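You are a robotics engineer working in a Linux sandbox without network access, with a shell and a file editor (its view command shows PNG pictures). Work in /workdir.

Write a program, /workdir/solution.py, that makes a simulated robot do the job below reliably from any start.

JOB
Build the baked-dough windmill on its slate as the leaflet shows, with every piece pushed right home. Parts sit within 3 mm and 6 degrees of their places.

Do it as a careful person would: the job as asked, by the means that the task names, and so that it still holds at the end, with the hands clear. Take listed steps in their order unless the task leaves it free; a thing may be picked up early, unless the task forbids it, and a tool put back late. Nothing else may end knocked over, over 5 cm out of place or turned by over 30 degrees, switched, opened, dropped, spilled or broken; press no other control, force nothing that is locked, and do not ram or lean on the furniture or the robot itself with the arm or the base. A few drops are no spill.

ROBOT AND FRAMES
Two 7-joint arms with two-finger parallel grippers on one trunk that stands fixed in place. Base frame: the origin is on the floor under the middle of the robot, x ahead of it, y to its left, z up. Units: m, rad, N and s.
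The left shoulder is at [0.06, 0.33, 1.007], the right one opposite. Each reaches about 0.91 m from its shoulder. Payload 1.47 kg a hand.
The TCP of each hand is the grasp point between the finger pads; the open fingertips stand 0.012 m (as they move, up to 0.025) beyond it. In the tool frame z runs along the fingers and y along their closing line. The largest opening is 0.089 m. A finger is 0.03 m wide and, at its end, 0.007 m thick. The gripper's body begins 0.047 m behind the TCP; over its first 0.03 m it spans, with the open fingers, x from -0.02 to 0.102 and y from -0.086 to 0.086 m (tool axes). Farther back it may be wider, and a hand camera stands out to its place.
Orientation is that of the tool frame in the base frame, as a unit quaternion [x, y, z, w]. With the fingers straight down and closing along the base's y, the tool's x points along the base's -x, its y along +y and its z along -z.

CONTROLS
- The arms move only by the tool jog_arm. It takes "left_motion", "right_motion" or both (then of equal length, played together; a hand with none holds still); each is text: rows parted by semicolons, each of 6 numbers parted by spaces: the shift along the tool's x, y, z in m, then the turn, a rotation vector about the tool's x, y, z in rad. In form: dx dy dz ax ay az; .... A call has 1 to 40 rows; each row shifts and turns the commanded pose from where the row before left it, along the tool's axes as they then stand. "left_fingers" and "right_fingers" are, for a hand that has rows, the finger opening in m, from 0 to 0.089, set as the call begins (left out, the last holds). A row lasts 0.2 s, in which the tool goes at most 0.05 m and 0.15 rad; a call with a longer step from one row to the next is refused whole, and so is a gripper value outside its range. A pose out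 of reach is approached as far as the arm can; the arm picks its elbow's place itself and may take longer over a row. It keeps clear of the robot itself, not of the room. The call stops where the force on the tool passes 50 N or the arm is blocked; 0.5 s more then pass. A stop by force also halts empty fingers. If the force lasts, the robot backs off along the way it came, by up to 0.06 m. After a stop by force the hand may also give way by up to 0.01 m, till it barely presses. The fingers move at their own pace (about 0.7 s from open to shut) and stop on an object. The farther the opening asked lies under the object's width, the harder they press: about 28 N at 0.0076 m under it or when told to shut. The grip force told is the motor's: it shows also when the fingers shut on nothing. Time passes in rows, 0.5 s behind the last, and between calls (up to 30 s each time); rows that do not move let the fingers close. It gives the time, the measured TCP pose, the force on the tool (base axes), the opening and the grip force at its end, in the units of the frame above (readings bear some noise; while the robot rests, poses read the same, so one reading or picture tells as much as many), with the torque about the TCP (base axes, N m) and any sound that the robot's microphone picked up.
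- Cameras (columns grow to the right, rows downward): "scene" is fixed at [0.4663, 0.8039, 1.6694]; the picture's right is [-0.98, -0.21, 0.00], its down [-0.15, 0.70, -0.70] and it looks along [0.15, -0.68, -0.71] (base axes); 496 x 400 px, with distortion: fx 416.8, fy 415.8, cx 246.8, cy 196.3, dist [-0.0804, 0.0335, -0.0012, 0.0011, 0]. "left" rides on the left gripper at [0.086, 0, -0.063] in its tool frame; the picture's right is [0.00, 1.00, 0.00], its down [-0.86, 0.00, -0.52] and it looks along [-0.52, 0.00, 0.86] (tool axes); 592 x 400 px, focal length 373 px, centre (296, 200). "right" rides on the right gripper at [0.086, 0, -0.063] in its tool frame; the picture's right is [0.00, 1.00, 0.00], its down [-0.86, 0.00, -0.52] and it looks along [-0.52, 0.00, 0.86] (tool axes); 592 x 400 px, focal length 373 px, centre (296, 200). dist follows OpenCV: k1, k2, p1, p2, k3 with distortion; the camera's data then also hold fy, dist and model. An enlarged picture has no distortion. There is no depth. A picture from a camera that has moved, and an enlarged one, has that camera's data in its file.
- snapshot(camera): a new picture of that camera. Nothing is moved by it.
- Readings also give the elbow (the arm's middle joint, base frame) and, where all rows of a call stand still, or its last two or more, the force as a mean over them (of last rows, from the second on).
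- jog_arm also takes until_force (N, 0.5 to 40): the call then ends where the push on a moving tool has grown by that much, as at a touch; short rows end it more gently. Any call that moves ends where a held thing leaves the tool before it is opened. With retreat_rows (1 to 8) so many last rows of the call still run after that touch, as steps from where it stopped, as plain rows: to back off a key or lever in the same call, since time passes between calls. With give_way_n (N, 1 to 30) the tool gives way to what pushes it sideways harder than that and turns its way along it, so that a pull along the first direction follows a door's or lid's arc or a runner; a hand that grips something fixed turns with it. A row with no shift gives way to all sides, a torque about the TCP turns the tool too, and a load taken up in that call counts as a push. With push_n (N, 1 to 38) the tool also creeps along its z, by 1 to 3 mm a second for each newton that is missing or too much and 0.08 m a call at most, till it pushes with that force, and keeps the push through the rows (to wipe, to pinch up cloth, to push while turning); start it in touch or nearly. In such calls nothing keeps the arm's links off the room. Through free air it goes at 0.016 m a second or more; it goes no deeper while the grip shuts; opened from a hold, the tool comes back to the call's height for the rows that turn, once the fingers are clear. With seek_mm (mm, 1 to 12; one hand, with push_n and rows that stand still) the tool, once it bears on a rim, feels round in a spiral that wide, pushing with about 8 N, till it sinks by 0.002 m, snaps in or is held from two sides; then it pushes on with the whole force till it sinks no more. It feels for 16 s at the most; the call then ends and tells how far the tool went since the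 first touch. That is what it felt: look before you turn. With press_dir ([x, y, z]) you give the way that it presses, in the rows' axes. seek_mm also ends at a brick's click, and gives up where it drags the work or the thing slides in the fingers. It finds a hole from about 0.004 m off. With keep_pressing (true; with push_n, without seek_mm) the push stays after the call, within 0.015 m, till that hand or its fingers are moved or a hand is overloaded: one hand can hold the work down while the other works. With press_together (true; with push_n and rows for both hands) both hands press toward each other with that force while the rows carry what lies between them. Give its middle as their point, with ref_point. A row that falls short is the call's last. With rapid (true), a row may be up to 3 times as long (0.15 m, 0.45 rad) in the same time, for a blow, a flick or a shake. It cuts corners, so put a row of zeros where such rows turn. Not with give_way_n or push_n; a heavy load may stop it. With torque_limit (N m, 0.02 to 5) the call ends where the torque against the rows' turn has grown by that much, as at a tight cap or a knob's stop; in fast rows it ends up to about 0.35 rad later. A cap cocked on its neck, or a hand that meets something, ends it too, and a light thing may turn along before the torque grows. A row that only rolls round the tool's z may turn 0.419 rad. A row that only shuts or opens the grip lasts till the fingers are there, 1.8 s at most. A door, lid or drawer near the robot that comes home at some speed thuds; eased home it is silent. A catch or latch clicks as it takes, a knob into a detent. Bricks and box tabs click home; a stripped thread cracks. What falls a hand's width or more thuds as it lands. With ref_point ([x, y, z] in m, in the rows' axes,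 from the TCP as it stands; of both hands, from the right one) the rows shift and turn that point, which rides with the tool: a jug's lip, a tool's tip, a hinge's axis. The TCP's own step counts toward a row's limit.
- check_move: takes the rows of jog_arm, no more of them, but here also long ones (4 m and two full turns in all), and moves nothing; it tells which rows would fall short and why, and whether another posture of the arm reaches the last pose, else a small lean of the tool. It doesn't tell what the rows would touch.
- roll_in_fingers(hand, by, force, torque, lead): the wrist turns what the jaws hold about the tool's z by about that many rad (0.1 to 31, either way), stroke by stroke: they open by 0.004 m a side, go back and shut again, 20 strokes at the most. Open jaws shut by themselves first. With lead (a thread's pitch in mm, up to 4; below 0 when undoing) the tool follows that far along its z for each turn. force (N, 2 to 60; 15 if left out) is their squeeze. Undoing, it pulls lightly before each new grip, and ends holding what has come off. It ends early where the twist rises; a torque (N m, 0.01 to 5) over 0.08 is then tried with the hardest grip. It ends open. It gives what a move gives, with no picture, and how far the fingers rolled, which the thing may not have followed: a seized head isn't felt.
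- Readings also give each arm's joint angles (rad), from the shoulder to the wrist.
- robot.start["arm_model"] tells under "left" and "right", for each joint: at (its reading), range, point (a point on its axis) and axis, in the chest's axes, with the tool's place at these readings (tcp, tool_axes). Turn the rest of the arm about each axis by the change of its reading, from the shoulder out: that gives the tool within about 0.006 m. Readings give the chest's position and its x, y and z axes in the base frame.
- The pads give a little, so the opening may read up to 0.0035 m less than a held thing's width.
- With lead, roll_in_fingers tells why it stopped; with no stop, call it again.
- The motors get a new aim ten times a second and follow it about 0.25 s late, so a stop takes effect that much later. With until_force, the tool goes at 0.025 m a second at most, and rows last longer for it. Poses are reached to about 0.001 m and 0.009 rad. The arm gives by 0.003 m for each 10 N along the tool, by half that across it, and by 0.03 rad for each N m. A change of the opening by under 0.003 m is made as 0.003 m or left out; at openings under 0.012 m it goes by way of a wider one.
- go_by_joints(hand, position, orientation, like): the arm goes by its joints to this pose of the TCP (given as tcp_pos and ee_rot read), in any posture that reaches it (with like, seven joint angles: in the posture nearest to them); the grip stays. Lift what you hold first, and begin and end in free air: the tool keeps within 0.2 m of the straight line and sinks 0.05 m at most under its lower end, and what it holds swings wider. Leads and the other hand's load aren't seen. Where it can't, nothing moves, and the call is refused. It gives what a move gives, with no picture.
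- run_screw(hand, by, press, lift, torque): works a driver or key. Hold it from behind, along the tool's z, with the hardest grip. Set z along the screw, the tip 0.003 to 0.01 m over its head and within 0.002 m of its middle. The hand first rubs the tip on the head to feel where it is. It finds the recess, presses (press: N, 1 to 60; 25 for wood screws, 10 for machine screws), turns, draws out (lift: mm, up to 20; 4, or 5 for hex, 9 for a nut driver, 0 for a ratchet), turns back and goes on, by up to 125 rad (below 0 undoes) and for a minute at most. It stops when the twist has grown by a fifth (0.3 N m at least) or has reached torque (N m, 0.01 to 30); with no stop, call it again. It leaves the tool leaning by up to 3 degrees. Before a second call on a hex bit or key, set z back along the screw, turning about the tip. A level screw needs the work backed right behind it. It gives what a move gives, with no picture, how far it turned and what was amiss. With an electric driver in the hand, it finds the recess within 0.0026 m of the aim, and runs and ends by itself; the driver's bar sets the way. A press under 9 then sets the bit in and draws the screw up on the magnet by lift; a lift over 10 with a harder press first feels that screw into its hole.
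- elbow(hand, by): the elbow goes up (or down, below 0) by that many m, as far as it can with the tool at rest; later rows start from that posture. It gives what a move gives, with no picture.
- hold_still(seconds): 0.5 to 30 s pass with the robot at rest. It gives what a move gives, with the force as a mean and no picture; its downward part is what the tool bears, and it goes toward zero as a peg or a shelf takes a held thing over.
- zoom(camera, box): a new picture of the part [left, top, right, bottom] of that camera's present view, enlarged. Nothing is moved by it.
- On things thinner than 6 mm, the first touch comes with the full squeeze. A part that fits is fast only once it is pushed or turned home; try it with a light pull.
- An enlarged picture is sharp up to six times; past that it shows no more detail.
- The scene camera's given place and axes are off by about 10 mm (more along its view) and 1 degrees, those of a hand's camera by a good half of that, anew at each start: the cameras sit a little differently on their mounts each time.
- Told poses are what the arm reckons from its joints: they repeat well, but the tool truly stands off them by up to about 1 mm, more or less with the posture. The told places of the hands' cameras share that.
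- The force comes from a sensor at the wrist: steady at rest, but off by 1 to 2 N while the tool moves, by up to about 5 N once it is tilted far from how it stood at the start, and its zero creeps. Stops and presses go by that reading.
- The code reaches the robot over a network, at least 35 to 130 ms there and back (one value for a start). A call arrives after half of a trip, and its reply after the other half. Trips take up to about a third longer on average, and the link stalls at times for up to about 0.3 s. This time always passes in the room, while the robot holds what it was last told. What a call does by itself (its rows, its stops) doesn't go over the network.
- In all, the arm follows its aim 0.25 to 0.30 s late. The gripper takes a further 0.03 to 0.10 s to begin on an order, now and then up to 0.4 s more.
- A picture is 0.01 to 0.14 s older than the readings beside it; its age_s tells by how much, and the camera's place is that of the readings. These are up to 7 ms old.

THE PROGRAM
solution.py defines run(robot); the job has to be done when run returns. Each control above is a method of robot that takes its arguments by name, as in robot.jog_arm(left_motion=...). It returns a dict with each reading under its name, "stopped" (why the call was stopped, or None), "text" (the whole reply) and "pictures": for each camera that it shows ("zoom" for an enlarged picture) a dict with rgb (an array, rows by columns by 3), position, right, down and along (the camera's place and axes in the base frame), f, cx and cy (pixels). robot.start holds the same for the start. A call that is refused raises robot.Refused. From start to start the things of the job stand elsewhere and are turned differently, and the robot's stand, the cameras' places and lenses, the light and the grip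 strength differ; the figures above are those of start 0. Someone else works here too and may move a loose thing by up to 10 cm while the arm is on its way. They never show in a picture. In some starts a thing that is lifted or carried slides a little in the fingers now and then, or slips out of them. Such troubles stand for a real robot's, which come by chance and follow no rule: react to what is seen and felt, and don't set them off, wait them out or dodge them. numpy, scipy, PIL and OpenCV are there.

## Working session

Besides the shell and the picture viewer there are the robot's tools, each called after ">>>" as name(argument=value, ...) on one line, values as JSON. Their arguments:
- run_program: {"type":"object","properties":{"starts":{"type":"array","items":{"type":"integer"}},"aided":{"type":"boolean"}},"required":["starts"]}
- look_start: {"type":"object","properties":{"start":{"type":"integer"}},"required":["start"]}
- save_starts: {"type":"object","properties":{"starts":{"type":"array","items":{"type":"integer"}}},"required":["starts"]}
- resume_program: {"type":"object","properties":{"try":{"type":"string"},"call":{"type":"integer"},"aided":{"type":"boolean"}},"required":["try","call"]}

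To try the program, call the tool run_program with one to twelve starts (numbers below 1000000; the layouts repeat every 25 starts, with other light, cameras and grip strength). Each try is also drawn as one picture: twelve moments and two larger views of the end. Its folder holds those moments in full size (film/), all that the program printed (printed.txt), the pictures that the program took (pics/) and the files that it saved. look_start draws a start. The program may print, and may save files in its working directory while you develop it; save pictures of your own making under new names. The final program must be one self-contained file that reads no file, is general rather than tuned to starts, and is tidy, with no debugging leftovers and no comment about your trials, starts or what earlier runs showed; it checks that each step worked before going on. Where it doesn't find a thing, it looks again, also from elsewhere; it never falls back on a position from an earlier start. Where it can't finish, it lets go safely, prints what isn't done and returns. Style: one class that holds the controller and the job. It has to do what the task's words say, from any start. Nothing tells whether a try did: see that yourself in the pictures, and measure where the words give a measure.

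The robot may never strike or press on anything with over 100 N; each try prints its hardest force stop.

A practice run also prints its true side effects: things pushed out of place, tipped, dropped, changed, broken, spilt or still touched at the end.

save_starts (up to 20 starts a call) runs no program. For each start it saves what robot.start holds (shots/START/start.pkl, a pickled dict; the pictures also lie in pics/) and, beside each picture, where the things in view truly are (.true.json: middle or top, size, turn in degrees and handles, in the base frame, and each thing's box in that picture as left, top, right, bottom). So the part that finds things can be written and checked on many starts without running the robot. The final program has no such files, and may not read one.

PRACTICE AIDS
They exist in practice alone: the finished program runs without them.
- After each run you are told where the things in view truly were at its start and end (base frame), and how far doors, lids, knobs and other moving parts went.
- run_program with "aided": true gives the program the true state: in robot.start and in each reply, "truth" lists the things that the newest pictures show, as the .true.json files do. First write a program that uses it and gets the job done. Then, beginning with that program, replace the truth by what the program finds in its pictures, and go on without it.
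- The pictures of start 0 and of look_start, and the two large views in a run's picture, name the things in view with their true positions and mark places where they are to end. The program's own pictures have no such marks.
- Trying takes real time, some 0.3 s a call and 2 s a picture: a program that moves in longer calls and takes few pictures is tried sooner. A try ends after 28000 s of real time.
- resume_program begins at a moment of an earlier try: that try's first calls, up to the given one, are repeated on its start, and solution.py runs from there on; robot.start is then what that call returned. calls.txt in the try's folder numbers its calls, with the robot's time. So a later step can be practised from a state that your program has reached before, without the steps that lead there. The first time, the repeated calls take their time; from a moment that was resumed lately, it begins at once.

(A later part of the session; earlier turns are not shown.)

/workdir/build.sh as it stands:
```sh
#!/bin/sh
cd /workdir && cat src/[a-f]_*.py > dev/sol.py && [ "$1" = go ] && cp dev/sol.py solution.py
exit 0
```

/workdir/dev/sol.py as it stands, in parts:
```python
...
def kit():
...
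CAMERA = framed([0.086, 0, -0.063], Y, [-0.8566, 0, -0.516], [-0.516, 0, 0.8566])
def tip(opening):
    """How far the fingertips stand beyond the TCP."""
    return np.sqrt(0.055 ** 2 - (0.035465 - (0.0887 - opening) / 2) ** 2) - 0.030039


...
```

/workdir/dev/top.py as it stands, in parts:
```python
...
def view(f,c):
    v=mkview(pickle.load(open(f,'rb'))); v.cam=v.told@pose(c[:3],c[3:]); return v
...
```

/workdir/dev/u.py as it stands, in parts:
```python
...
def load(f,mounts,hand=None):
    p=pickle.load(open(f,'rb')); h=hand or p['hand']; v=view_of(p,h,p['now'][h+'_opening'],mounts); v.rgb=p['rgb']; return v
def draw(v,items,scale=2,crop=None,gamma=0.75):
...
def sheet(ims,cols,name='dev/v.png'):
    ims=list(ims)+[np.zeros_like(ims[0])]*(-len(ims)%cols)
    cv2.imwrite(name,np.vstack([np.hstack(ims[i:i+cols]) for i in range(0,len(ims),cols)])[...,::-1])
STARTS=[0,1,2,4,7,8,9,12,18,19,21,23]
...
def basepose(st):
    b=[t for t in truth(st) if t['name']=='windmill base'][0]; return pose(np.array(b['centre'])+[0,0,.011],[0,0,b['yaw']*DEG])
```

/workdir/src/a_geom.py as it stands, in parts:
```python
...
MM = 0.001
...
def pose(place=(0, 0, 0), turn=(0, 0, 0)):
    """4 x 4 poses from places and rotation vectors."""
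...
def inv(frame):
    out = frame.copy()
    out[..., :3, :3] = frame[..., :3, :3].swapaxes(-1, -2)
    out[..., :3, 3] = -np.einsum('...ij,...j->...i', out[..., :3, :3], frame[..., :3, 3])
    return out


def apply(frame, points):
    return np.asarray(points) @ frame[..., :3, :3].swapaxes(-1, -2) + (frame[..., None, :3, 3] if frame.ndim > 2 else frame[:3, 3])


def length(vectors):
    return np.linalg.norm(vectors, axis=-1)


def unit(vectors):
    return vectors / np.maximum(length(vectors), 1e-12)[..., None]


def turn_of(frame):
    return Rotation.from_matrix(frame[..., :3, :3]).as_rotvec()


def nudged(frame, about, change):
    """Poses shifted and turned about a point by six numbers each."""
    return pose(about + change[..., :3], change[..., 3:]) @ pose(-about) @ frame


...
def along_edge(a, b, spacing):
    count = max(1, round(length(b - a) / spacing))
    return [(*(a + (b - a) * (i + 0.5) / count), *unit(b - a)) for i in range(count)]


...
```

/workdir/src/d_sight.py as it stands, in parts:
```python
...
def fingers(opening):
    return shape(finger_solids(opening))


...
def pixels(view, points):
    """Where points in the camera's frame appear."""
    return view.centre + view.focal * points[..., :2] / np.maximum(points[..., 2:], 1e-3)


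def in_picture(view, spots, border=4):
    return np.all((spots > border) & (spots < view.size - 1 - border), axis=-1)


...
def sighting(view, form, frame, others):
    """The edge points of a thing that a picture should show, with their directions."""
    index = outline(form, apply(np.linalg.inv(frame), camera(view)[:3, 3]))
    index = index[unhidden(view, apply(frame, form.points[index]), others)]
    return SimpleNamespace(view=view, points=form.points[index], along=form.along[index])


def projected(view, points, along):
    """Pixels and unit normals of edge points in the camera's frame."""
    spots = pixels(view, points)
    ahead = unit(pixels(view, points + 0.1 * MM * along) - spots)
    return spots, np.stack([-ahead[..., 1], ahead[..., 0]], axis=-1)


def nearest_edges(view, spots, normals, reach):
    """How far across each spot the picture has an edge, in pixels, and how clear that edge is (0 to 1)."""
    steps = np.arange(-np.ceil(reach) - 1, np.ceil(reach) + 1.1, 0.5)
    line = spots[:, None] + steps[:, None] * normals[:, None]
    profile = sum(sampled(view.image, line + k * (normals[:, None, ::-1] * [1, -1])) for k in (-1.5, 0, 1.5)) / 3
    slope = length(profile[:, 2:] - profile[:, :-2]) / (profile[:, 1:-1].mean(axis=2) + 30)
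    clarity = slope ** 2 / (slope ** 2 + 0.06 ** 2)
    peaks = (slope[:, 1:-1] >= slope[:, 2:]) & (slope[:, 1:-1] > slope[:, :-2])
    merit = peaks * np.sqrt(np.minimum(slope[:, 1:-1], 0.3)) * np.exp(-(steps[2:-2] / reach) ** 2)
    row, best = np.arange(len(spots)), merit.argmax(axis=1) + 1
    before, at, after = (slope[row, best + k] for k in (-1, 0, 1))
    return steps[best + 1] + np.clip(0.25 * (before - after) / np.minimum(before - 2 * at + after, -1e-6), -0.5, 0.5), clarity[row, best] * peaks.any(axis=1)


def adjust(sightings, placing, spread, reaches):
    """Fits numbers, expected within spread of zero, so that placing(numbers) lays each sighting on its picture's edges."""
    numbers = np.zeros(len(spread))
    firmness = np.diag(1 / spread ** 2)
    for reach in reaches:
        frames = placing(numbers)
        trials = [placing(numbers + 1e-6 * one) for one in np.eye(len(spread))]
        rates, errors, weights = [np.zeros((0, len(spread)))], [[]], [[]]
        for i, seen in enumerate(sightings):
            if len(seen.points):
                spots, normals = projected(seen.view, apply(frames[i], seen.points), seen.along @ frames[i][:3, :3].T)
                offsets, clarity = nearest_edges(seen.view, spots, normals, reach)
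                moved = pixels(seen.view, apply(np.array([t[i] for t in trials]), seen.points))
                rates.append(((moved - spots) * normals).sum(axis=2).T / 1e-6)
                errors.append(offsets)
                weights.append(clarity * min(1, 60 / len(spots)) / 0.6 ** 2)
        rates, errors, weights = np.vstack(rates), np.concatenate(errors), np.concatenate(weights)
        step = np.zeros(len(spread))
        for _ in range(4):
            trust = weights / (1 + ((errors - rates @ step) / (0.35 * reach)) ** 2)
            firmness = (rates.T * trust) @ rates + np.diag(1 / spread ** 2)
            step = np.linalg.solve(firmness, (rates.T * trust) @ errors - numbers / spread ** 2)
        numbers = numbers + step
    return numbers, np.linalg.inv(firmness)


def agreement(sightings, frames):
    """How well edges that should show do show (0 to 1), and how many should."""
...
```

```bash
cd /workdir; cat dev/e2.py | head -80; cat dev/ctl.py; ls runs/011_start0
```

```text
def run(robot):
    import time; t0=time.time()
    c=Ctl(robot)
    B=np.array([t for t in robot.start['truth'] if t['name']=='windmill base'][0]['centre'])+[0,0,0.011]
    pickle.dump(robot.start['truth'],open('truth.pkl','wb'))
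    park={'left':outward([0.36,0.50,1.08],25,20),'right':outward([0.36,-0.50,1.08],-25,20)}
    c.reset('left',park['left']); c.reset('right',park['right'])
    for h,sg in (('left',1),('right',-1)):
        arm=c.arms[h]; az=np.degrees(np.arctan2(B[1]-0.33*sg,B[0]-0.06))
        if h=='left':
            c.go(h,camat([0.64,0.03,0.774],0,5,0.45)); c.pic(h,'wide')
        cands=[]
        for roll in (0,-75,75):
            for lean,da in ((0,0),(10,0),(20,0),(30,0),(40,0)):
                T=camat(B,az,lean,0.31,roll)
                q,room=posture(arm,T[None])
                if at_ease(arm,q,T[None])[0] and room[0]>0.02: cands.append((q[0,6],T)); break
        for i,(_,T) in enumerate(sorted(cands,key=lambda a:a[0])):
            c.go(h,T); c.pic(h,f'cal_{h}{i}')
        spots=[(0.0,0.33),(-0.19,0.36),(-0.19,0.08)] if h=='left' else [(0.0,-0.28),(-0.17,-0.34),(-0.19,-0.08)]
        for i,(dx,dy) in enumerate(spots):
            for lean in (0,-15,10,-30):
                T=camat(B+[dx,dy,-0.02],0,lean,0.33); q,room=posture(arm,T[None])
                if at_ease(arm,q,T[None])[0]: break
            c.go(h,T); c.pic(h,f'sur_{h}{i}')
            if i==1:
                for k,b in enumerate(([30,262,230,397],[400,262,592,392])):
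                    p=robot.zoom(camera=h,box=b)['pictures']['zoom']; p['now']={k:v for k,v in c.now.items() if k!='pictures'}; p['hand']=h; pickle.dump(p,open(f'fin_{h}{k}.pkl','wb'))
        if h=='left': c.go(h,park[h])
    print('real',time.time()-t0)

import pickle
CAM=pose([0.086,0,-0.063],np.array([[0,1,0],[-0.8566,0,-0.516],[-0.516,0,0.8566]]).T)
def outward(p,az,tilt):
    az,tilt=np.radians([az,tilt]); o=np.array([np.cos(az),np.sin(az),0])
    z=-Z*np.cos(tilt)+o*np.sin(tilt); x=o*np.cos(tilt)+Z*np.sin(tilt)
    return pose(p,np.column_stack([x,np.cross(z,x),z]))
def tip(o): return 0.012+np.sqrt(.055**2-(.035465-(.0887-o)/2)**2)-.042039
class Ctl:
    def __init__(s,robot):
        s.r=robot; s.now=robot.start
        s.arms={h:arm_model(robot.start,h) for h in ('left','right')} if 'arm_model' in robot.start else {h:arm_model(ST,h) for h in ('left','right')}
        s.cmd={h:s.tool(h) for h in s.arms}
    def tool(s,h): return pose(s.now[h+'_tcp_pos'],Rotation.from_quat(s.now[h+'_ee_rot']).as_matrix())
    def jog(s,h,path,fingers=None,rest=1,log=None,**kw):
        rows=[]; at=s.cmd[h]
        for T in path:
            d,a=apart(at,T); n=max(1,int(np.ceil(max(d/kw.get('_step',0.045),a/0.14)))); rv=turn_of(inv(at)@T); p0=at.copy()
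            for i in range(1,n+1):
                nx=pose(p0[:3,3]+(T[:3,3]-p0[:3,3])*i/n,p0[:3,:3]@Rotation.from_rotvec(rv*i/n).as_matrix())
                D=inv(at)@nx; rows.append([*D[:3,3],*turn_of(D)]); at=nx
        kw.pop('_step',0)
        rows+=[[0]*6]*rest
        while rows:
            a={h+'_motion':';'.join(' '.join('%.6f'%v for v in r) for r in rows[:40])}; rows=rows[40:]
            if fingers is not None: a[h+'_fingers']=fingers
            s.now=s.r.jog_arm(**a,**kw)
        s.cmd[h]=at
        e=miss(s.tool(h)[None],at[None])[0]
        if s.now['stopped'] or 'push_n' in kw or np.linalg.norm(e[:3])>0.004: s.cmd[h]=s.tool(h)
        extra=[l for l in s.now['text'].split('\n') if not l.startswith(('left_','right_','chest','time_s','left joints','right joints'))]
        if log is not None or extra: print(log,'t',s.now['time_s'],s.now[h+'_tcp_pos'],'err',(e*1000).round(1),'F',s.now[h+'_force'],'o',s.now[h+'_opening'],s.now[h+'_finger_force'],extra)
        return s.now
    def go(s,h,T,**kw):
        arm=s.arms[h]; q0=np.array(s.now[h+'_joint angles']); q1,room=posture(arm,T[None])
        if not at_ease(arm,q1,T[None])[0]: print('NOT AT EASE',h,T[:3,3],q1.round(2),room); return False
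        n=max(2,int(np.abs(q1[0]-q0).max()/0.125)); u=np.linspace(0,1,n+1)[1:,None]
        path=forward(arm,q0+u*(q1[0]-q0))[0]
        lo=np.minimum(s.tool(h)[2,3],T[2,3]); path[:,2,3]=np.maximum(path[:,2,3],lo)
        s.jog(h,list(path[:-1])+[T],**kw); return True
    def reset(s,h,T):
        q=posture(s.arms[h],T[None])[0][0]
        s.now=s.r.go_by_joints(hand=h,position=T[:3,3].tolist(),orientation=Rotation.from_matrix(T[:3,:3]).as_quat().tolist(),like=q.tolist()); s.cmd[h]=T
    def settle(s,h,T,log=None):
        for i in range(3):
            e=miss(s.tool(h)[None],T[None])[0]
            if np.linalg.norm(e[:3])<0.0002 and np.linalg.norm(e[3:])<0.003: break
            s.jog(h,[T@inv(s.tool(h))@s.cmd[h]],rest=2,log=log)
    def pic(s,h,name,pt=None,size=None):
        if pt is None: p=s.r.snapshot(camera=h)['pictures'][h]
        else:
            c=apply(inv(s.tool(h)@CAM),pt); u=296+373.3*c[0]/c[2]; v=200+373.3*c[1]/c[2]
            hh=max(34,min(200,373.3*size/c[2]/2)); w=hh*1.48; u=np.clip(u,w,592-w); v=np.clip(v,hh,400-hh)
            p=s.r.zoom(camera=h,box=[int(u-w),int(v-hh),int(u+w),int(v+hh)])['pictures']['zoom']
        p['now']={k:v for k,v in s.now.items() if k not in('pictures','arm_model')}; p['hand']=h
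        pickle.dump(p,open(name+'.pkl','wb')); return p
    def truth(s,*names):
        for t in s.r.snapshot(camera='scene').get('truth',[]):
            if t['name'] in names: print('   truth',t['name'],t['centre'],t['yaw'],t['tilt'])
def camat(target,az,lean,dist,roll=0):
    T=outward([0,0,0],az,31.07+lean)@CAM@spin(Z,roll); T[:3,3]=np.array(target)-T[:3,2]*dist
    return T@inv(CAM)
cal_left0.pkl
cal_left1.pkl
cal_left2.pkl
cal_right0.pkl
cal_right1.pkl
cal_right2.pkl
calls.txt
film
film.png
fin_left0.pkl
fin_left1.pkl
fin_right0.pkl
fin_right1.pkl
pics
printed.txt
solution.py
sur_left0.pkl
sur_left1.pkl
sur_left2.pkl
sur_right0.pkl
sur_right1.pkl
sur_right2.pkl
truth.pkl
wide.pkl
```

```bash
cd /workdir; cat > dev/t2.py <<'E'
from u import *
M={'left':np.eye(4),'right':np.eye(4)}
K=kit()
ims=[]
st=0
for h in M:
    for i in range(3):
        v=load(f'runs/011_start{st}/cal_{h}{i}.pkl',M)
        ims.append(draw(v,[(K['base'].form,basepose(st),[(fingers(round(v.opening,4)),v.tool,0)]),(fingers(round(v.opening,4)),v.tool,[])],1))
sheet(ims,3)
E
python dev/t2.py
```

```text
(no output)
```

View /workdir/dev/v.png

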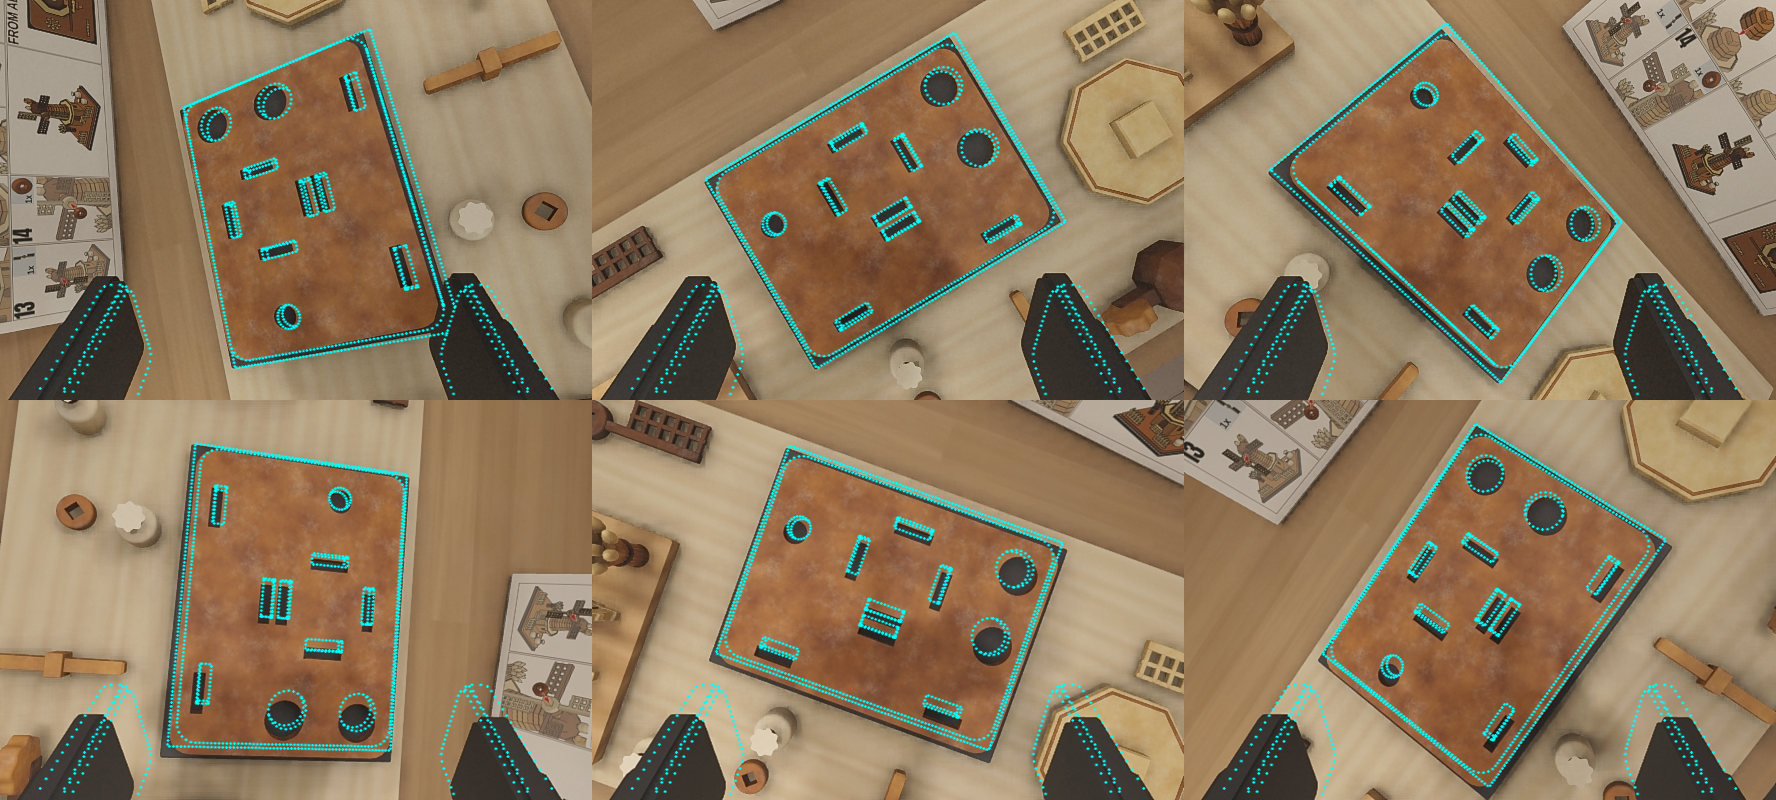

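```bash
cd /workdir; cat > dev/t.py <<'E'
from u import *
import os
K=kit()
def calibrate(views,B,useF):
    h=views[0].hand; M=views[0].mounts; base=K['base'].form
    for reaches,F_on in (((24,16,12,8,6),0),((5,3,2,2),0),((6,4,3,2),useF),((2,1.5,1.5),useF)):
        M0=M[h]
        S=[sighting(v,base,B,[(fingers(round(v.opening,4)),v.tool,5*MM)]) for v in views]
        F=[sighting(v,fingers(round(v.opening,4)),v.tool,[]) for v in views]
        def placing(x):
            m=inv(M0@pose(x[:3],x[3:6])); b=nudged(B,B[:3,3],x[6:12])
            return [m@inv(v.told@pose(e[:3],e[3:]))@b for v,e in zip(views,x[12:].reshape(-1,6))]+[m@inv(CAMERA)]*len(F)
        spread=np.concatenate([[8*MM]*3,[15e-3]*3,[10*MM,10*MM,.3*MM,1e-3,1e-3,.05],np.tile([.4*MM]*3+[1e-3]*3,len(views))])
        x,C=adjust(S+(F if F_on else []),placing,spread,reaches); M[h]=M0@pose(x[:3],x[3:6]); B=nudged(B,B[:3,3],x[6:12])
    fr=placing(x)
    return B,agreement(S,fr[:len(S)])[0],agreement(F,fr[len(S):])[0],np.sqrt(np.diag(C))[:6]*1000
out={}; ims=[]
for st in STARTS:
    M={'left':np.eye(4),'right':np.eye(4)}
    for h in M:
        V=[load(f'runs/011_start{st}/cal_{h}{i}.pkl',M) for i in range(3) if os.path.exists(f'runs/011_start{st}/cal_{h}{i}.pkl')]
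        B0=basepose(st); t=time.time(); B,a,f,sd=calibrate(V,B0,0)
        print(st,h,len(V),V[0].focal,(M[h][:3,3]*1000).round(1),(turn_of(M[h])*1000).round(1),'B',((B-B0)[:3,3]*1000).round(1),round(a,2),round(f,2),sd.round(2),round(time.time()-t,1))
        if st in (0,18,1): 
            for k in (0,1): z=load(f'runs/011_start{st}/fin_{h}{k}.pkl',M); ims.append(draw(z,[(fingers(round(z.opening,4)),z.tool,[])],1)[:400,:440] if k==0 else draw(z,[(fingers(round(z.opening,4)),z.tool,[])],1)[:400,-440:])
    out[st]=M
pickle.dump(out,open('dev/mounts.pkl','wb')); sheet([cv2.resize(i,(440,400)) for i in ims],4)
E
python dev/t.py
```

```text
0 left 3 373.3 [ 2.9  3.3 -2.9] [13.7  2.9 20.5] B [-0.5 -0.7  0.1] 0.85 0.29 [0.95 0.84 0.43 2.36 2.73 7.48] 0.5
0 right 3 373.3 [ 0.7 -5.1 10.2] [ 1.2 -0.3  1.2] B [-1.   0.1 -0. ] 0.85 0.3 [ 0.86  0.84  0.41  2.41  2.53 11.01] 0.4
1 left 3 373.3 [ 1.8  1.6 -4.2] [ 0.8 -3.8  0.9] B [ 0.4  1.8 -0. ] 0.79 0.26 [ 1.1   1.06  0.42  2.97  3.12 14.36] 0.4
1 right 3 373.3 [-4.9 -0.3 12.1] [  3.3 -10.4   0.6] B [ 2.5 -0.1  0. ] 0.82 0.31 [ 0.92  0.91  0.41  2.64  2.72 14.36] 0.5
2 left 3 373.3 [ 1.3  2.6 -8. ] [-0.2  0.7 -0.1] B [-0.3 -0.4 -0. ] 0.74 0.2 [ 1.19  1.14  0.42  3.17  3.36 14.36] 0.4
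2 right 3 373.3 [ 5.4 -1.4 -6. ] [-5.6  3.3  0.8] B [ 1.2  0.5 -0. ] 0.81 0.35 [ 1.07  1.06  0.42  2.94  3.04 14.36] 0.4
4 left 3 373.3 [ 0.4 -3.1  6. ] [2.9 9.  0.5] B [ 1.3 -0.1 -0. ] 0.84 0.31 [ 0.91  0.89  0.41  2.53  2.65 11.06] 0.4
4 right 3 373.3 [ 1.  -3.5 -0.1] [ 2.6 -4.8 -0.8] B [-0.  -0.4  0. ] 0.85 0.3 [0.93 0.81 0.42 2.3  2.7  7.28] 0.4
7 left 3 373.3 [0.9 2.1 3.2] [-1.8 -0.6 -1.9] B [-0.5 -0.4  0. ] 0.82 0.32 [ 0.99  0.96  0.41  2.72  2.86 14.36] 0.4
7 right 3 373.3 [-2.1  1.4 12.6] [0.3 1.4 1.4] B [1.3 1.6 0. ] 0.85 0.23 [ 0.86  0.82  0.41  2.35  2.51 10.98] 0.4
8 left 3 373.3 [-2.4  2.2  1.4] [-0.9 -2.8 -0.3] B [0.3 0.5 0. ] 0.82 0.35 [ 1.01  0.98  0.41  2.78  2.91 14.36] 0.4
8 right 3 373.3 [-1.   3.4  9.2] [-0.4 -1.4  0.1] B [ 1.5 -0.5  0. ] 0.83 0.33 [ 0.94  0.93  0.41  2.68  2.74 14.36] 0.4
9 left 3 373.3 [2.8 9.1 6.8] [ 3.5  3.4 -0.5] B [-1.1  0.1  0. ] 0.83 0.17 [ 0.98  0.92  0.41  2.63  2.84 14.36] 0.4
9 right 3 373.3 [-2.3 -0.9  3.5] [ 5.6  2.2 -1.2] B [1.9 0.3 0. ] 0.83 0.38 [ 0.98  0.96  0.41  2.74  2.83 14.37] 0.4
12 left 3 373.3 [ 3.6 -1.   5.1] [-3.7  2.1  0.7] B [-0.3 -0.8  0.1] 0.83 0.2 [0.92 0.84 0.42 2.4  2.69 7.65] 0.4
12 right 3 373.3 [-6.4  2.  -4.7] [-8.4  6.4  8.9] B [-0.9  0.5  0. ] 0.82 0.24 [ 1.01  0.99  0.42  2.75  2.85 11.58] 0.4
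18 left 3 373.3 [-5.7 -2.5  2.5] [-0.3  0.3 -9.2] B [ 2.2  1.3 -0. ] 0.84 0.26 [ 0.94  0.92  0.41  2.59  2.71 11.36] 0.4
18 right 3 373.3 [4.  2.1 5.2] [-20.4   5.2 -11.6] B [-0.3 -1.1 -0. ] 0.78 0.23 [ 1.    0.94  0.42  2.69  2.85 11.53] 0.4
19 left 3 373.3 [-1.4  4.6 -9.7] [ 1.7  4.2 -5.6] B [-0.9  0.4  0. ] 0.86 0.26 [ 1.01  0.97  0.42  2.68  2.81 11.41] 0.4
19 right 3 373.3 [-1.6 -1.   1.5] [-3.4  3.  -7.4] B [-2.3  2.5  0. ] 0.77 0.3 [ 1.03  1.    0.42  2.82  2.95 11.56] 0.4
21 left 3 373.3 [ 1.1  2.5 10.8] [ 9.  -6.4 -0.3] B [0.6 0.6 0. ] 0.85 0.38 [ 0.89  0.87  0.41  2.54  2.61 14.36] 0.4
21 right 3 373.3 [ 4.3 -0.5  5.2] [2.5 5.2 0.5] B [ 0.1 -1.3  0. ] 0.83 0.43 [ 0.97  0.95  0.41  2.69  2.8  14.36] 0.4
23 left 3 373.3 [-2.7 -0.5  4.3] [ 6.6 -8.8  0.2] B [1.2 0.4 0. ] 0.76 0.34 [ 1.04  1.02  0.41  2.89  3.01 14.36] 0.4
23 right 3 373.3 [-1.   0.6  3.7] [ 5.9  2.8 -3.8] B [1.1 0.9 0. ] 0.75 0.2 [ 1.04  0.99  0.42  2.81  3.   11.65] 0.4
```

View /workdir/dev/v.png

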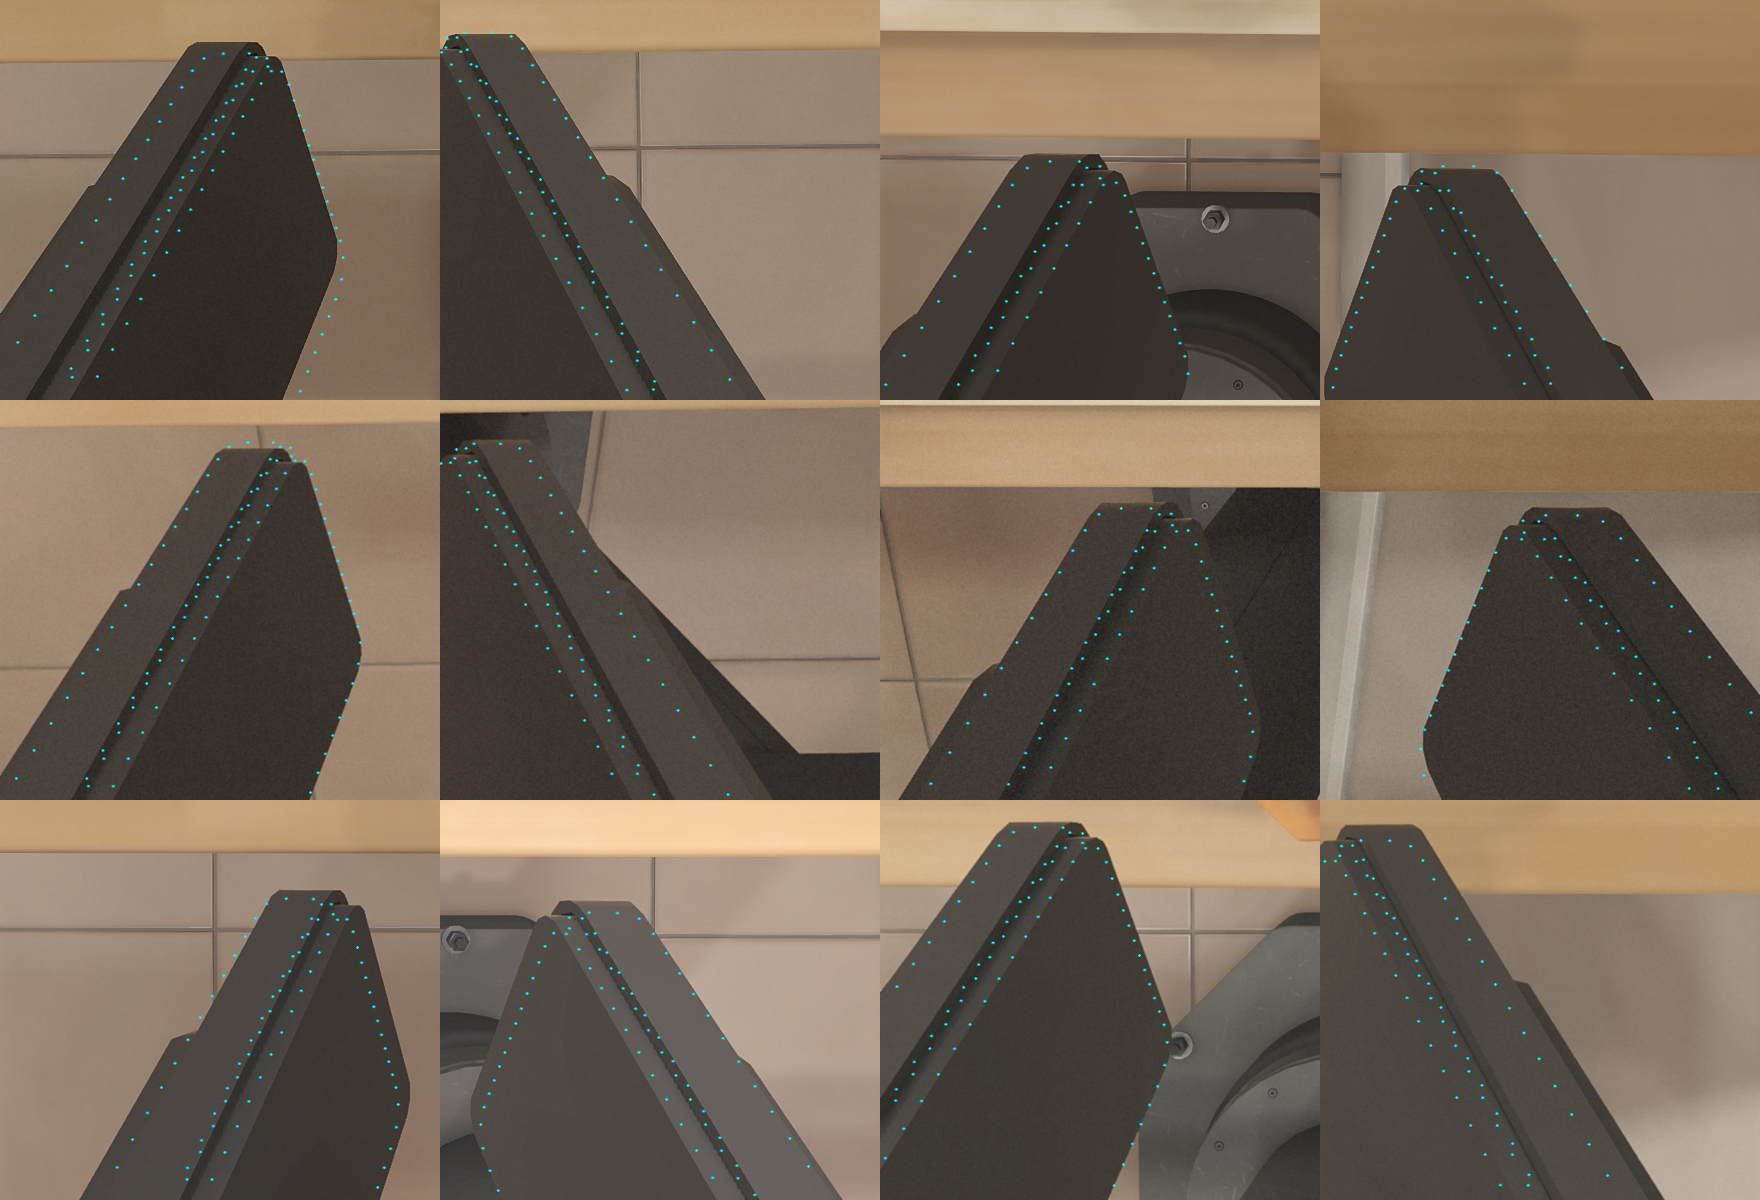

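```bash
cd /workdir; cat > dev/t.py <<'E'
from u import *
import os
K=kit()
def edges(p):
    return [[(-15+p[0],p[5],-5),(-15+p[0],p[5],-25)],[(-11,p[5]+p[1],-1.2),(11,p[5]+p[1],-1.2)],[(15,2.6,-1.3+p[2]),(15,6,-1.3+p[2])],[(15.6,6.5+p[3],-4),(15.6,6.5+p[3],-12)]]
def fs(view,p):
    inner, end = view.opening / 2, tip(view.opening)
    rows = np.array([(*sample,k,s) for s in (-1, 1) for k,ab in enumerate(edges(p)) for sample in along_edge(*((np.array(ab) * MM + [0, inner, end]) * [1, s, 1]), .5*MM)])
    rows=rows[in_picture(view,pixels(view,apply(inv(CAMERA@view.mounts[view.hand]),rows[:,:3])),10)]
    return SimpleNamespace(view=view,points=rows[:,:3],along=rows[:,3:6],k=rows[:,6],s=rows[:,7])
def calibrate(views,B,Z_,p,sched):
    h=views[0].hand; M=views[0].mounts; base=K['base'].form
    for reaches,F_on in sched:
        M0=M[h]
        S=[sighting(v,base,B,[(fingers(round(v.opening,4)),v.tool,5*MM)]) for v in views]
        F=[fs(v,p) for v in (views if F_on==1 else Z_)]
        def placing(x):
            m=inv(M0@pose(x[:3],x[3:6])); b=nudged(B,B[:3,3],x[6:12])
            return [m@inv(v.told@pose(e[:3],e[3:]))@b for v,e in zip(views,x[12:].reshape(-1,6))]+[m@inv(CAMERA)]*len(F)
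        spread=np.concatenate([[8*MM]*3,[15e-3]*3,[10*MM,10*MM,.3*MM,1e-3,1e-3,.05],np.tile([.4*MM]*3+[1e-3]*3,len(views))])
        x,C=adjust(S+(F if F_on else []),placing,spread,reaches); M[h]=M0@pose(x[:3],x[3:6]); B=nudged(B,B[:3,3],x[6:12])
    fr=placing(x)
    return B,agreement(S,fr[:len(S)])[0],agreement(F,fr[len(S):])[0],np.sqrt(np.diag(C))[:6]*1000
data={}
for st in STARTS:
    M={'left':np.eye(4),'right':np.eye(4)}
    for h in M:
        data[st,h]=(M,[load(f'runs/011_start{st}/cal_{h}{i}.pkl',M) for i in range(3)],[load(f'runs/011_start{st}/fin_{h}{i}.pkl',M) for i in range(2)])
p=np.zeros(6); base_only={}
for (st,h),(M,V,Z_) in data.items():
    B,a,f,sd=calibrate(V,basepose(st),Z_,p,(((24,16,12,8,6),0),((5,3,2,2),0),((2,1.5),0))); base_only[st,h]=M[h].copy()
def resid(p):
    R=[]
    for (st,h),(M,V,Z_) in data.items():
        row=np.full((4,2),np.nan)
        for z in Z_:
            F=fs(z,p); fr=inv(CAMERA@M[h]); sp,n=projected(z,apply(fr,F.points),F.along@fr[:3,:3].T); o,c=nearest_edges(z,sp,n,14)
            for k in range(4):
                for j,s in enumerate((-1,1)):
                    m=(F.k==k)&(F.s==s)&(c>.8)
                    if m.sum()>2: row[k,j]=np.median(o[m])*s/z.focal*1000
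        R.append(row)
    return np.array(R)
R=resid(p); print(np.nanmean(R,0).round(1),np.nanstd(R,0).round(1))
for it in range(6):
    r=np.nanmedian(resid(p),0).mean(1)
    J=[]
    z=data[0,'left'][2][1]; fr=inv(CAMERA)
    for k in range(4):
        q=p.copy(); q[k]+=.1; a=np.array(edges(p)[k]).mean(0)*MM+[0,.04435,.012]; b=np.array(edges(q)[k]).mean(0)*MM+[0,.04435,.012]; d=unit(np.diff(np.array(edges(p)[k]),axis=0))
        sp,n=projected(z,apply(fr,a[None]),d@fr[:3,:3].T); J.append(((pixels(z,apply(fr,b[None]))-sp)*n).sum()/z.focal*1000/.1)
    p[:4]+=r/np.array(J)
    for (st,h),(M,V,Z_) in data.items():
        B,a,f,sd=calibrate(V,basepose(st),Z_,p,(((8,6,4,3),1),((2,1.5),1)))
        if it==5: print(st,h,(M[h][:3,3]*1000).round(1),(turn_of(M[h])*1000).round(1),'d',((M[h]-base_only[st,h])[:3,3]*1000).round(1),'B',((B-basepose(st))[:3,3]*1000).round(1),(turn_of(B@inv(basepose(st)))*1000).round(1),round(a,2),round(f,2))
    R=resid(p); print(it,p.round(2),np.nanmean(R,0).round(1).tolist(),np.nanstd(R,0).round(1).tolist(), np.mean([(M[h]-base_only[st,h])[:3,3]*1000 for (st,h),(M,V,Z_) in data.items()],0).round(2))
print(sd)
pickle.dump({st:data[st,'left'][0] for st in STARTS},open('dev/mounts.pkl','wb'))
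E
python dev/t.py
```

```text
[[-3.6 -0.8]
 [-1.5 -2. ]
 [-4.5 -3.1]
 [-6.9 -5.8]] [[4.8 3.4]
 [4.2 3.5]
 [4.1 4.2]
 [5.1 4.1]]
0 [ 0.71 -0.16  0.54  0.78  0.    0.  ] [[0.0, 0.2], [-1.6, -1.7], [-1.6, -1.7], [-1.0, -1.0]] [[0.5, 0.5], [0.5, 0.7], [0.8, 0.8], [0.8, 0.6]] [-0.01 -0.31  0.1 ]
1 [ 0.67 -0.33  0.75  0.9   0.    0.  ] [[-0.2, -0.1], [-1.5, -1.6], [-2.3, -2.5], [-0.3, -0.5]] [[0.7, 0.8], [0.6, 0.7], [0.9, 0.9], [1.3, 0.9]] [-0.01 -0.51  0.31]
2 [ 0.7  -0.49  1.08  0.95  0.    0.  ] [[-0.3, -0.2], [-1.5, -1.6], [-2.3, -2.5], [-0.2, -0.3]] [[0.7, 0.9], [0.6, 0.7], [1.0, 0.9], [1.4, 1.2]] [-0.01 -0.76  0.52]
3 [ 0.78 -0.66  1.42  1.01  0.    0.  ] [[-0.3, -0.1], [-1.5, -1.6], [-2.4, -2.5], [-0.2, -0.2]] [[0.8, 1.0], [0.6, 0.7], [1.1, 1.0], [1.5, 1.3]] [-0.01 -1.02  0.73]
4 [ 0.84 -0.82  1.75  1.07  0.    0.  ] [[-0.4, -0.1], [-1.5, -1.6], [-2.5, -2.5], [-0.3, -0.2]] [[0.8, 0.9], [0.6, 0.7], [1.2, 1.0], [1.7, 1.4]] [-0.   -1.27  0.94]
0 left [ 2.8  2.4 -1.3] [12.8  3.1  7.9] d [-0.1 -0.9  1.6] B [ 0.  -1.1 -1. ] [-0.8  0.4 -0.6] 0.83 0.85
0 right [ 0.8 -6.9 10.4] [-2.6 -1.  -7.6] d [ 0.1 -1.7  0.3] B [-0.7  0.2 -0.1] [-0.4  0.1  0.2] 0.85 0.94
1 left [ 1.9 -0.2 -2. ] [-3.1 -3.9  8.3] d [ 0.  -1.8  2.2] B [ 0.6  1.7 -1.5] [0.1 0.1 6.2] 0.78 0.79
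1 right [-5.4 -1.4 12.7] [ 0.8 -8.7  3.8] d [-0.5 -1.1  0.6] B [ 2.7 -0.1 -0.4] [-0.4 -0.2 -3.9] 0.81 0.9
2 left [ 0.9  0.8 -5.2] [-3.9  1.9 -4.1] d [-0.6 -1.8  2.8] B [ 0.  -0.5 -1.9] [-0.1  0.3 -0. ] 0.74 0.78
2 right [ 5.6 -2.7 -5.2] [-8.7  3.1  6. ] d [ 0.2 -1.3  0.8] B [ 1.4  0.6 -0.5] [-0.1  0.1  2.2] 0.81 0.83
4 left [ 0.1 -4.4  7.1] [0.4 9.9 1.2] d [-0.3 -1.3  1.1] B [ 1.7 -0.2 -0.8] [-0.1 -0.2  0.1] 0.83 0.93
4 right [ 1.2 -4.7  0.5] [ 0.3 -5.4  0.5] d [ 0.2 -1.2  0.6] B [ 0.3 -0.2 -0.4] [ 0.2 -0.2  3.1] 0.84 0.88
7 left [1.1 0.9 4.7] [-4.6 -1.5 -0.1] d [ 0.1 -1.3  1.6] B [-0.3 -0.4 -1.2] [-0.1  0.1 -8.2] 0.81 0.88
7 right [-2.3  0.4 12.8] [-1.6  2.6 -4.9] d [-0.2 -0.9  0.2] B [ 1.5  1.6 -0.1] [-0.3 -0.5 -3.4] 0.85 0.94
8 left [-2.2  0.6  2.9] [-4.1 -3.4 -6.8] d [ 0.2 -1.5  1.5] B [ 0.5  0.4 -1.1] [ 0.1  0.  -0.7] 0.81 0.87
8 right [-1.   2.3 10.3] [-2.8 -1.3 -1.2] d [-0.  -1.1  1.1] B [ 1.7 -0.5 -0.8] [-0.2 -0.1 -1.2] 0.82 0.91
9 left [2.7 4.7 8.4] [-7.1  3.5  1.3] d [-0.1 -4.4  1.6] B [-0.6 -0.1 -1.2] [0.3 0.6 0. ] 0.8 0.89
9 right [-2.  -2.7  4.6] [ 1.7  1.5 -4.8] d [ 0.3 -1.8  1.1] B [ 2.1  0.5 -0.8] [-0.   0.2 -5.9] 0.82 0.9
12 left [ 3.4 -2.2  5.3] [ -6.1   2.2 -14.6] d [-0.2 -1.2  0.1] B [-0.1 -0.9  0.1] [-0.7  0.1  2.6] 0.82 0.89
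12 right [-6.2  0.2 -2.4] [-12.    5.9   1. ] d [ 0.2 -1.8  2.3] B [-0.3  0.7 -1.6] [-0.6  0.4 -0. ] 0.8 0.81
18 left [-5.8 -4.2  1.2] [-4.9  1.9 -2.8] d [-0.1 -1.7 -1.2] B [2.1 1.2 0.9] [ 0.5 -0.5 -3.3] 0.82 0.87
18 right [4.1 1.7 6.2] [-20.7   4.6  -3.7] d [ 0.1 -0.6  1. ] B [-0.  -0.8 -0.6] [0.3 0.1 1. ] 0.77 0.85
19 left [-1.1  3.1 -7.3] [-1.1  3.5 -7.3] d [ 0.3 -1.5  2.4] B [-0.4  0.1 -1.7] [0.3 0.4 1.1] 0.83 0.87
19 right [-1.1 -2.7  3.2] [-6.4  1.6 -7.7] d [ 0.5 -1.7  1.6] B [-1.8  2.8 -0.9] [0.  0.2 4.7] 0.76 0.85
21 left [ 0.9  1.  11.9] [ 5.6 -5.9 -0. ] d [-0.2 -1.6  1.1] B [ 0.8  0.5 -0.9] [0.2 0.1 0.8] 0.84 0.96
21 right [ 4.3 -2.4  6. ] [-2.   4.5  1.8] d [-0.  -1.9  0.8] B [ 0.3 -1.1 -0.5] [-0.2  0.2  3.3] 0.82 0.87
23 left [-2.5 -2.2  5.5] [ 2.9 -8.9  2. ] d [ 0.2 -1.7  1.2] B [ 1.3  0.3 -0.8] [-0.1 -0.2  0.9] 0.75 0.86
23 right [-0.7 -0.2  5.2] [ 4.9  2.8 -6.1] d [ 0.2 -0.9  1.4] B [ 1.5  1.  -0.8] [ 0.  -0.3  4.4] 0.75 0.83
5 [ 0.91 -0.98  2.09  1.12  0.    0.  ] [[-0.4, -0.1], [-1.5, -1.6], [-2.5, -2.5], [-0.3, -0.2]] [[0.9, 1.0], [0.5, 0.7], [1.3, 1.2], [1.8, 1.5]] [-0.   -1.53  1.16]
[0.19262279 0.13155574 0.06027386 1.30336434 1.43741    0.90082945]
```

```bash
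cd /workdir; python - <<'E'
import re
s=open('src/d_sight.py').read()
old=s[s.index("    slope = length(profile"):s.index("def adjust")]
new='''    slope = length(profile[:, 2:] - profile[:, :-2])
    contrast = slope / (profile[:, 1:-1].mean(axis=2) + 30)
    peaks = (slope[:, 1:-1] >= slope[:, 2:]) & (slope[:, 1:-1] > slope[:, :-2])
    merit = peaks * np.sqrt(np.minimum(contrast[:, 1:-1], 0.3)) * np.exp(-(steps[2:-2] / reach) ** 2)
    row, best = np.arange(len(spots)), merit.argmax(axis=1) + 1
    before, at, after = (slope[row, best + k] for k in (-1, 0, 1))
    between = np.clip(0.25 * (before - after) / np.minimum(before - 2 * at + after, -1e-6), -0.5, 0.5)
    return steps[best + 1] + between, peaks.any(axis=1) / (1 + (0.06 / (contrast[row, best] + 1e-6)) ** 2)


'''
s=s.replace(old,new)
s=s.replace('''def adjust(sightings, placing, spread, reaches):''','''def adjust(sightings, placing, spread, reaches, numbers=None):''').replace("    numbers = np.zeros(len(spread))\n    firmness","    numbers = np.zeros(len(spread)) if numbers is None else numbers\n    firmness")
open('src/d_sight.py','w').write(s)
t=open('dev/t.py').read()
old=t[t.index("def calibrate"):t.index("data={}")]
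new='''def calibrate(views,B0,Z_,p,sched):
    h=views[0].hand; M=views[0].mounts; base=K['base'].form; B=B0
    x=np.zeros(12+6*len(views)); x[:3]=M[h][:3,3]; x[3:6]=turn_of(M[h])
    for reaches,F_on in sched:
        S=[sighting(v,base,B,[(fingers(round(v.opening,4)),v.tool,5*MM)]) for v in views]
        F=[fs(v,p) for v in (views if F_on==1 else Z_)]
        def placing(x):
            m=inv(pose(x[:3],x[3:6])); b=nudged(B0,B0[:3,3],x[6:12])
            return [m@inv(v.told@pose(e[:3],e[3:]))@b for v,e in zip(views,x[12:].reshape(-1,6))]+[m@inv(CAMERA)]*len(F)
        spread=np.concatenate([[8*MM]*3,[15e-3]*3,[10*MM,10*MM,ZS,1e-3,1e-3,.05],np.tile([.4*MM]*3+[1e-3]*3,len(views))])
        x,C=adjust(S+(F if F_on else []),placing,spread,reaches,x); M[h]=pose(x[:3],x[3:6]); B=nudged(B0,B0[:3,3],x[6:12])
    fr=placing(x)
    return B,agreement(S,fr[:len(S)])[0],agreement(F,fr[len(S):])[0],np.sqrt(np.diag(C))[:6]*1000
ZS=.3*MM
'''
t=t.replace(old,new).replace("(((8,6,4,3),1),((2,1.5),1))","(((6,4,3),0),((8,6,4,3),1),((2,1.5),1))")
open('dev/t.py','w').write(t)
E
./build.sh; python dev/t.py
```

```text
[[-2.4 -0.5]
 [-3.  -2.3]
 [-4.9 -3.6]
 [-6.6 -5.3]] [[4.1 3.4]
 [3.7 3.9]
 [3.9 3.6]
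 [4.6 3.4]]
0 [ 0.43 -0.27  0.65  0.67  0.    0.  ] [[-0.1, 0.0], [-0.8, -0.8], [0.5, 0.4], [-0.9, -0.9]] [[0.4, 0.4], [0.4, 0.4], [0.9, 0.9], [0.7, 0.3]] [-0.11 -0.17  0.02]
1 [ 0.43 -0.36  0.57  0.76  0.    0.  ] [[-0.1, -0.1], [-0.6, -0.6], [-1.0, -1.1], [-0.2, -0.4]] [[0.4, 0.3], [0.4, 0.4], [0.7, 0.6], [0.8, 0.7]] [-0.1  -0.22  0.09]
2 [ 0.43 -0.42  0.71  0.79  0.    0.  ] [[-0.3, -0.1], [-0.6, -0.6], [-1.0, -1.1], [-0.2, -0.2]] [[0.4, 0.6], [0.4, 0.4], [0.7, 0.6], [0.8, 0.5]] [-0.1  -0.32  0.17]
3 [ 0.46 -0.48  0.84  0.82  0.    0.  ] [[-0.3, -0.1], [-0.6, -0.6], [-1.0, -1.1], [-0.2, -0.2]] [[0.4, 0.5], [0.4, 0.4], [0.8, 0.7], [0.9, 0.5]] [-0.11 -0.42  0.25]
4 [ 0.5  -0.54  0.97  0.85  0.    0.  ] [[-0.3, -0.2], [-0.6, -0.6], [-1.1, -1.1], [-0.2, -0.3]] [[0.4, 0.4], [0.4, 0.4], [0.9, 0.7], [1.0, 0.7]] [-0.1  -0.52  0.32]
0 left [ 2.9  3.2 -1.9] [14.4  2.7  7.8] d [-0.1  0.1  0.7] B [-0.2 -0.9 -0.3] [-0.5  0.2 -0.4] 0.87 0.93
0 right [ 0.8 -6.  10. ] [-0.7 -1.1 -7.6] d [-0.1 -0.8 -0.3] B [-0.9  0.2  0.2] [-0.2 -0.   0. ] 0.87 0.96
1 left [ 2.   0.7 -2.8] [-0.5 -4.1  9.7] d [-0.1 -0.6  1.2] B [ 0.6  1.7 -0.6] [-0.   0.   4.5] 0.85 0.9
1 right [-5.5 -0.5 12.2] [ 2.7 -8.8  2.5] d [-0.5 -0.2  0. ] B [ 2.6 -0.   0. ] [-0.3 -0.2 -2.9] 0.87 0.94
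2 left [ 0.9  1.6 -6.2] [-1.9  1.5 -4.3] d [-0.8 -0.7  1.6] B [ 0.  -0.4 -0.8] [-0.2  0.1  0. ] 0.82 0.89
2 right [ 5.7 -1.8 -6. ] [-6.4  2.4  5.6] d [ 0.2 -0.5 -0.2] B [1.3 0.6 0.1] [ 0.  -0.   2.5] 0.86 0.92
4 left [ 0.  -3.4  6.6] [ 2.4 10.   1.2] d [-0.4 -0.4  0.4] B [ 1.5 -0.1 -0.2] [-0.2 -0.2 -0.1] 0.86 0.96
4 right [ 1.2 -3.8 -0. ] [ 2.3 -5.2  0.9] d [ 0.2 -0.4 -0. ] B [ 0.1 -0.3  0. ] [ 0.2 -0.2  2.5] 0.88 0.93
7 left [1.1 1.9 4.2] [-1.9 -1.1 -0.4] d [ 0.2 -0.4  0.9] B [-0.4 -0.5 -0.5] [-0.1  0.  -7.9] 0.86 0.96
7 right [-2.3  1.2 12.4] [ 0.   2.2 -5.4] d [-0.2 -0.2 -0.3] B [1.2 1.6 0.2] [-0.  -0.3 -2.9] 0.87 0.97
8 left [-2.3  1.6  2.3] [-1.7 -2.8 -6.2] d [-0.  -0.5  0.7] B [ 0.4  0.4 -0.4] [-0.  -0.  -1.4] 0.86 0.94
8 right [-1.   3.2  9.8] [-0.4 -1.4 -2. ] d [-0.2 -0.2  0.4] B [ 1.6 -0.5 -0.2] [-0.1 -0.1 -0.5] 0.87 0.96
9 left [2.7 5.7 7.8] [-4.1  3.4  1.7] d [-0.  -3.3  0.8] B [-0.6 -0.1 -0.5] [ 0.1  0.4 -0.5] 0.86 0.95
9 right [-2.1 -1.6  4.1] [ 4.3  1.7 -6.4] d [ 0.1 -0.7  0.4] B [ 2.   0.4 -0.2] [ 0.   0.1 -4.5] 0.87 0.95
12 left [ 3.5 -1.3  4.8] [ -4.4   2.2 -13.3] d [-0.1 -0.4 -0.6] B [-0.4 -0.7  0.3] [-0.4 -0.   1.2] 0.86 0.95
12 right [-6.3  1.1 -3.1] [-9.6  6.3  1.1] d [-0.6 -1.2  1.4] B [-0.4  0.8 -0.7] [-0.4  0.2  0. ] 0.86 0.91
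18 left [-6.  -3.2  0.7] [-3.   2.7 -5.3] d [-0.  -0.5 -1.9] B [1.9 1.3 1. ] [ 0.2 -0.3 -0.7] 0.85 0.94
18 right [4.2 2.5 5.6] [-18.9   3.8  -3.6] d [ 0.2 -0.4  0.1] B [-0.2 -0.9 -0.1] [ 0.3 -0.   0.7] 0.84 0.92
19 left [-1.1  3.9 -8.1] [ 1.1  3.1 -7.3] d [ 0.2 -0.7  1.4] B [-0.5  0.2 -0.7] [0.1 0.1 1. ] 0.88 0.95
19 right [-1.1 -1.7  2.6] [-4.2  1.6 -8.2] d [ 0.  -0.9  0.8] B [-1.9  2.7 -0.4] [0.  0.1 5.2] 0.83 0.93
21 left [ 0.9  1.9 11.4] [ 7.8 -5.8  0.5] d [-0.1 -0.6  0.5] B [ 0.7  0.6 -0.3] [-0.   0.1  0.2] 0.88 0.97
21 right [ 4.4 -1.4  5.5] [0.6 4.2 3.4] d [-0.  -0.9  0.1] B [ 0.2 -1.1 -0. ] [-0.1  0.1  1.6] 0.87 0.92
23 left [-2.5 -1.1  5. ] [ 5.4 -9.   0.6] d [-0.1 -0.3  0.4] B [ 1.2  0.4 -0.2] [-0.2 -0.2  2. ] 0.83 0.93
23 right [-0.7  0.8  4.6] [ 7.1  2.3 -6.5] d [-0.  -0.2  0.7] B [ 1.3  0.9 -0.3] [ 0.1 -0.2  4.5] 0.81 0.92
5 [ 0.53 -0.61  1.11  0.88  0.    0.  ] [[-0.3, -0.1], [-0.6, -0.6], [-1.0, -1.1], [-0.2, -0.2]] [[0.4, 0.5], [0.4, 0.4], [0.9, 0.8], [1.0, 0.6]] [-0.1  -0.62  0.4 ]
[0.18340606 0.12532614 0.05711352 1.26269939 1.38226855 0.70675066]
```

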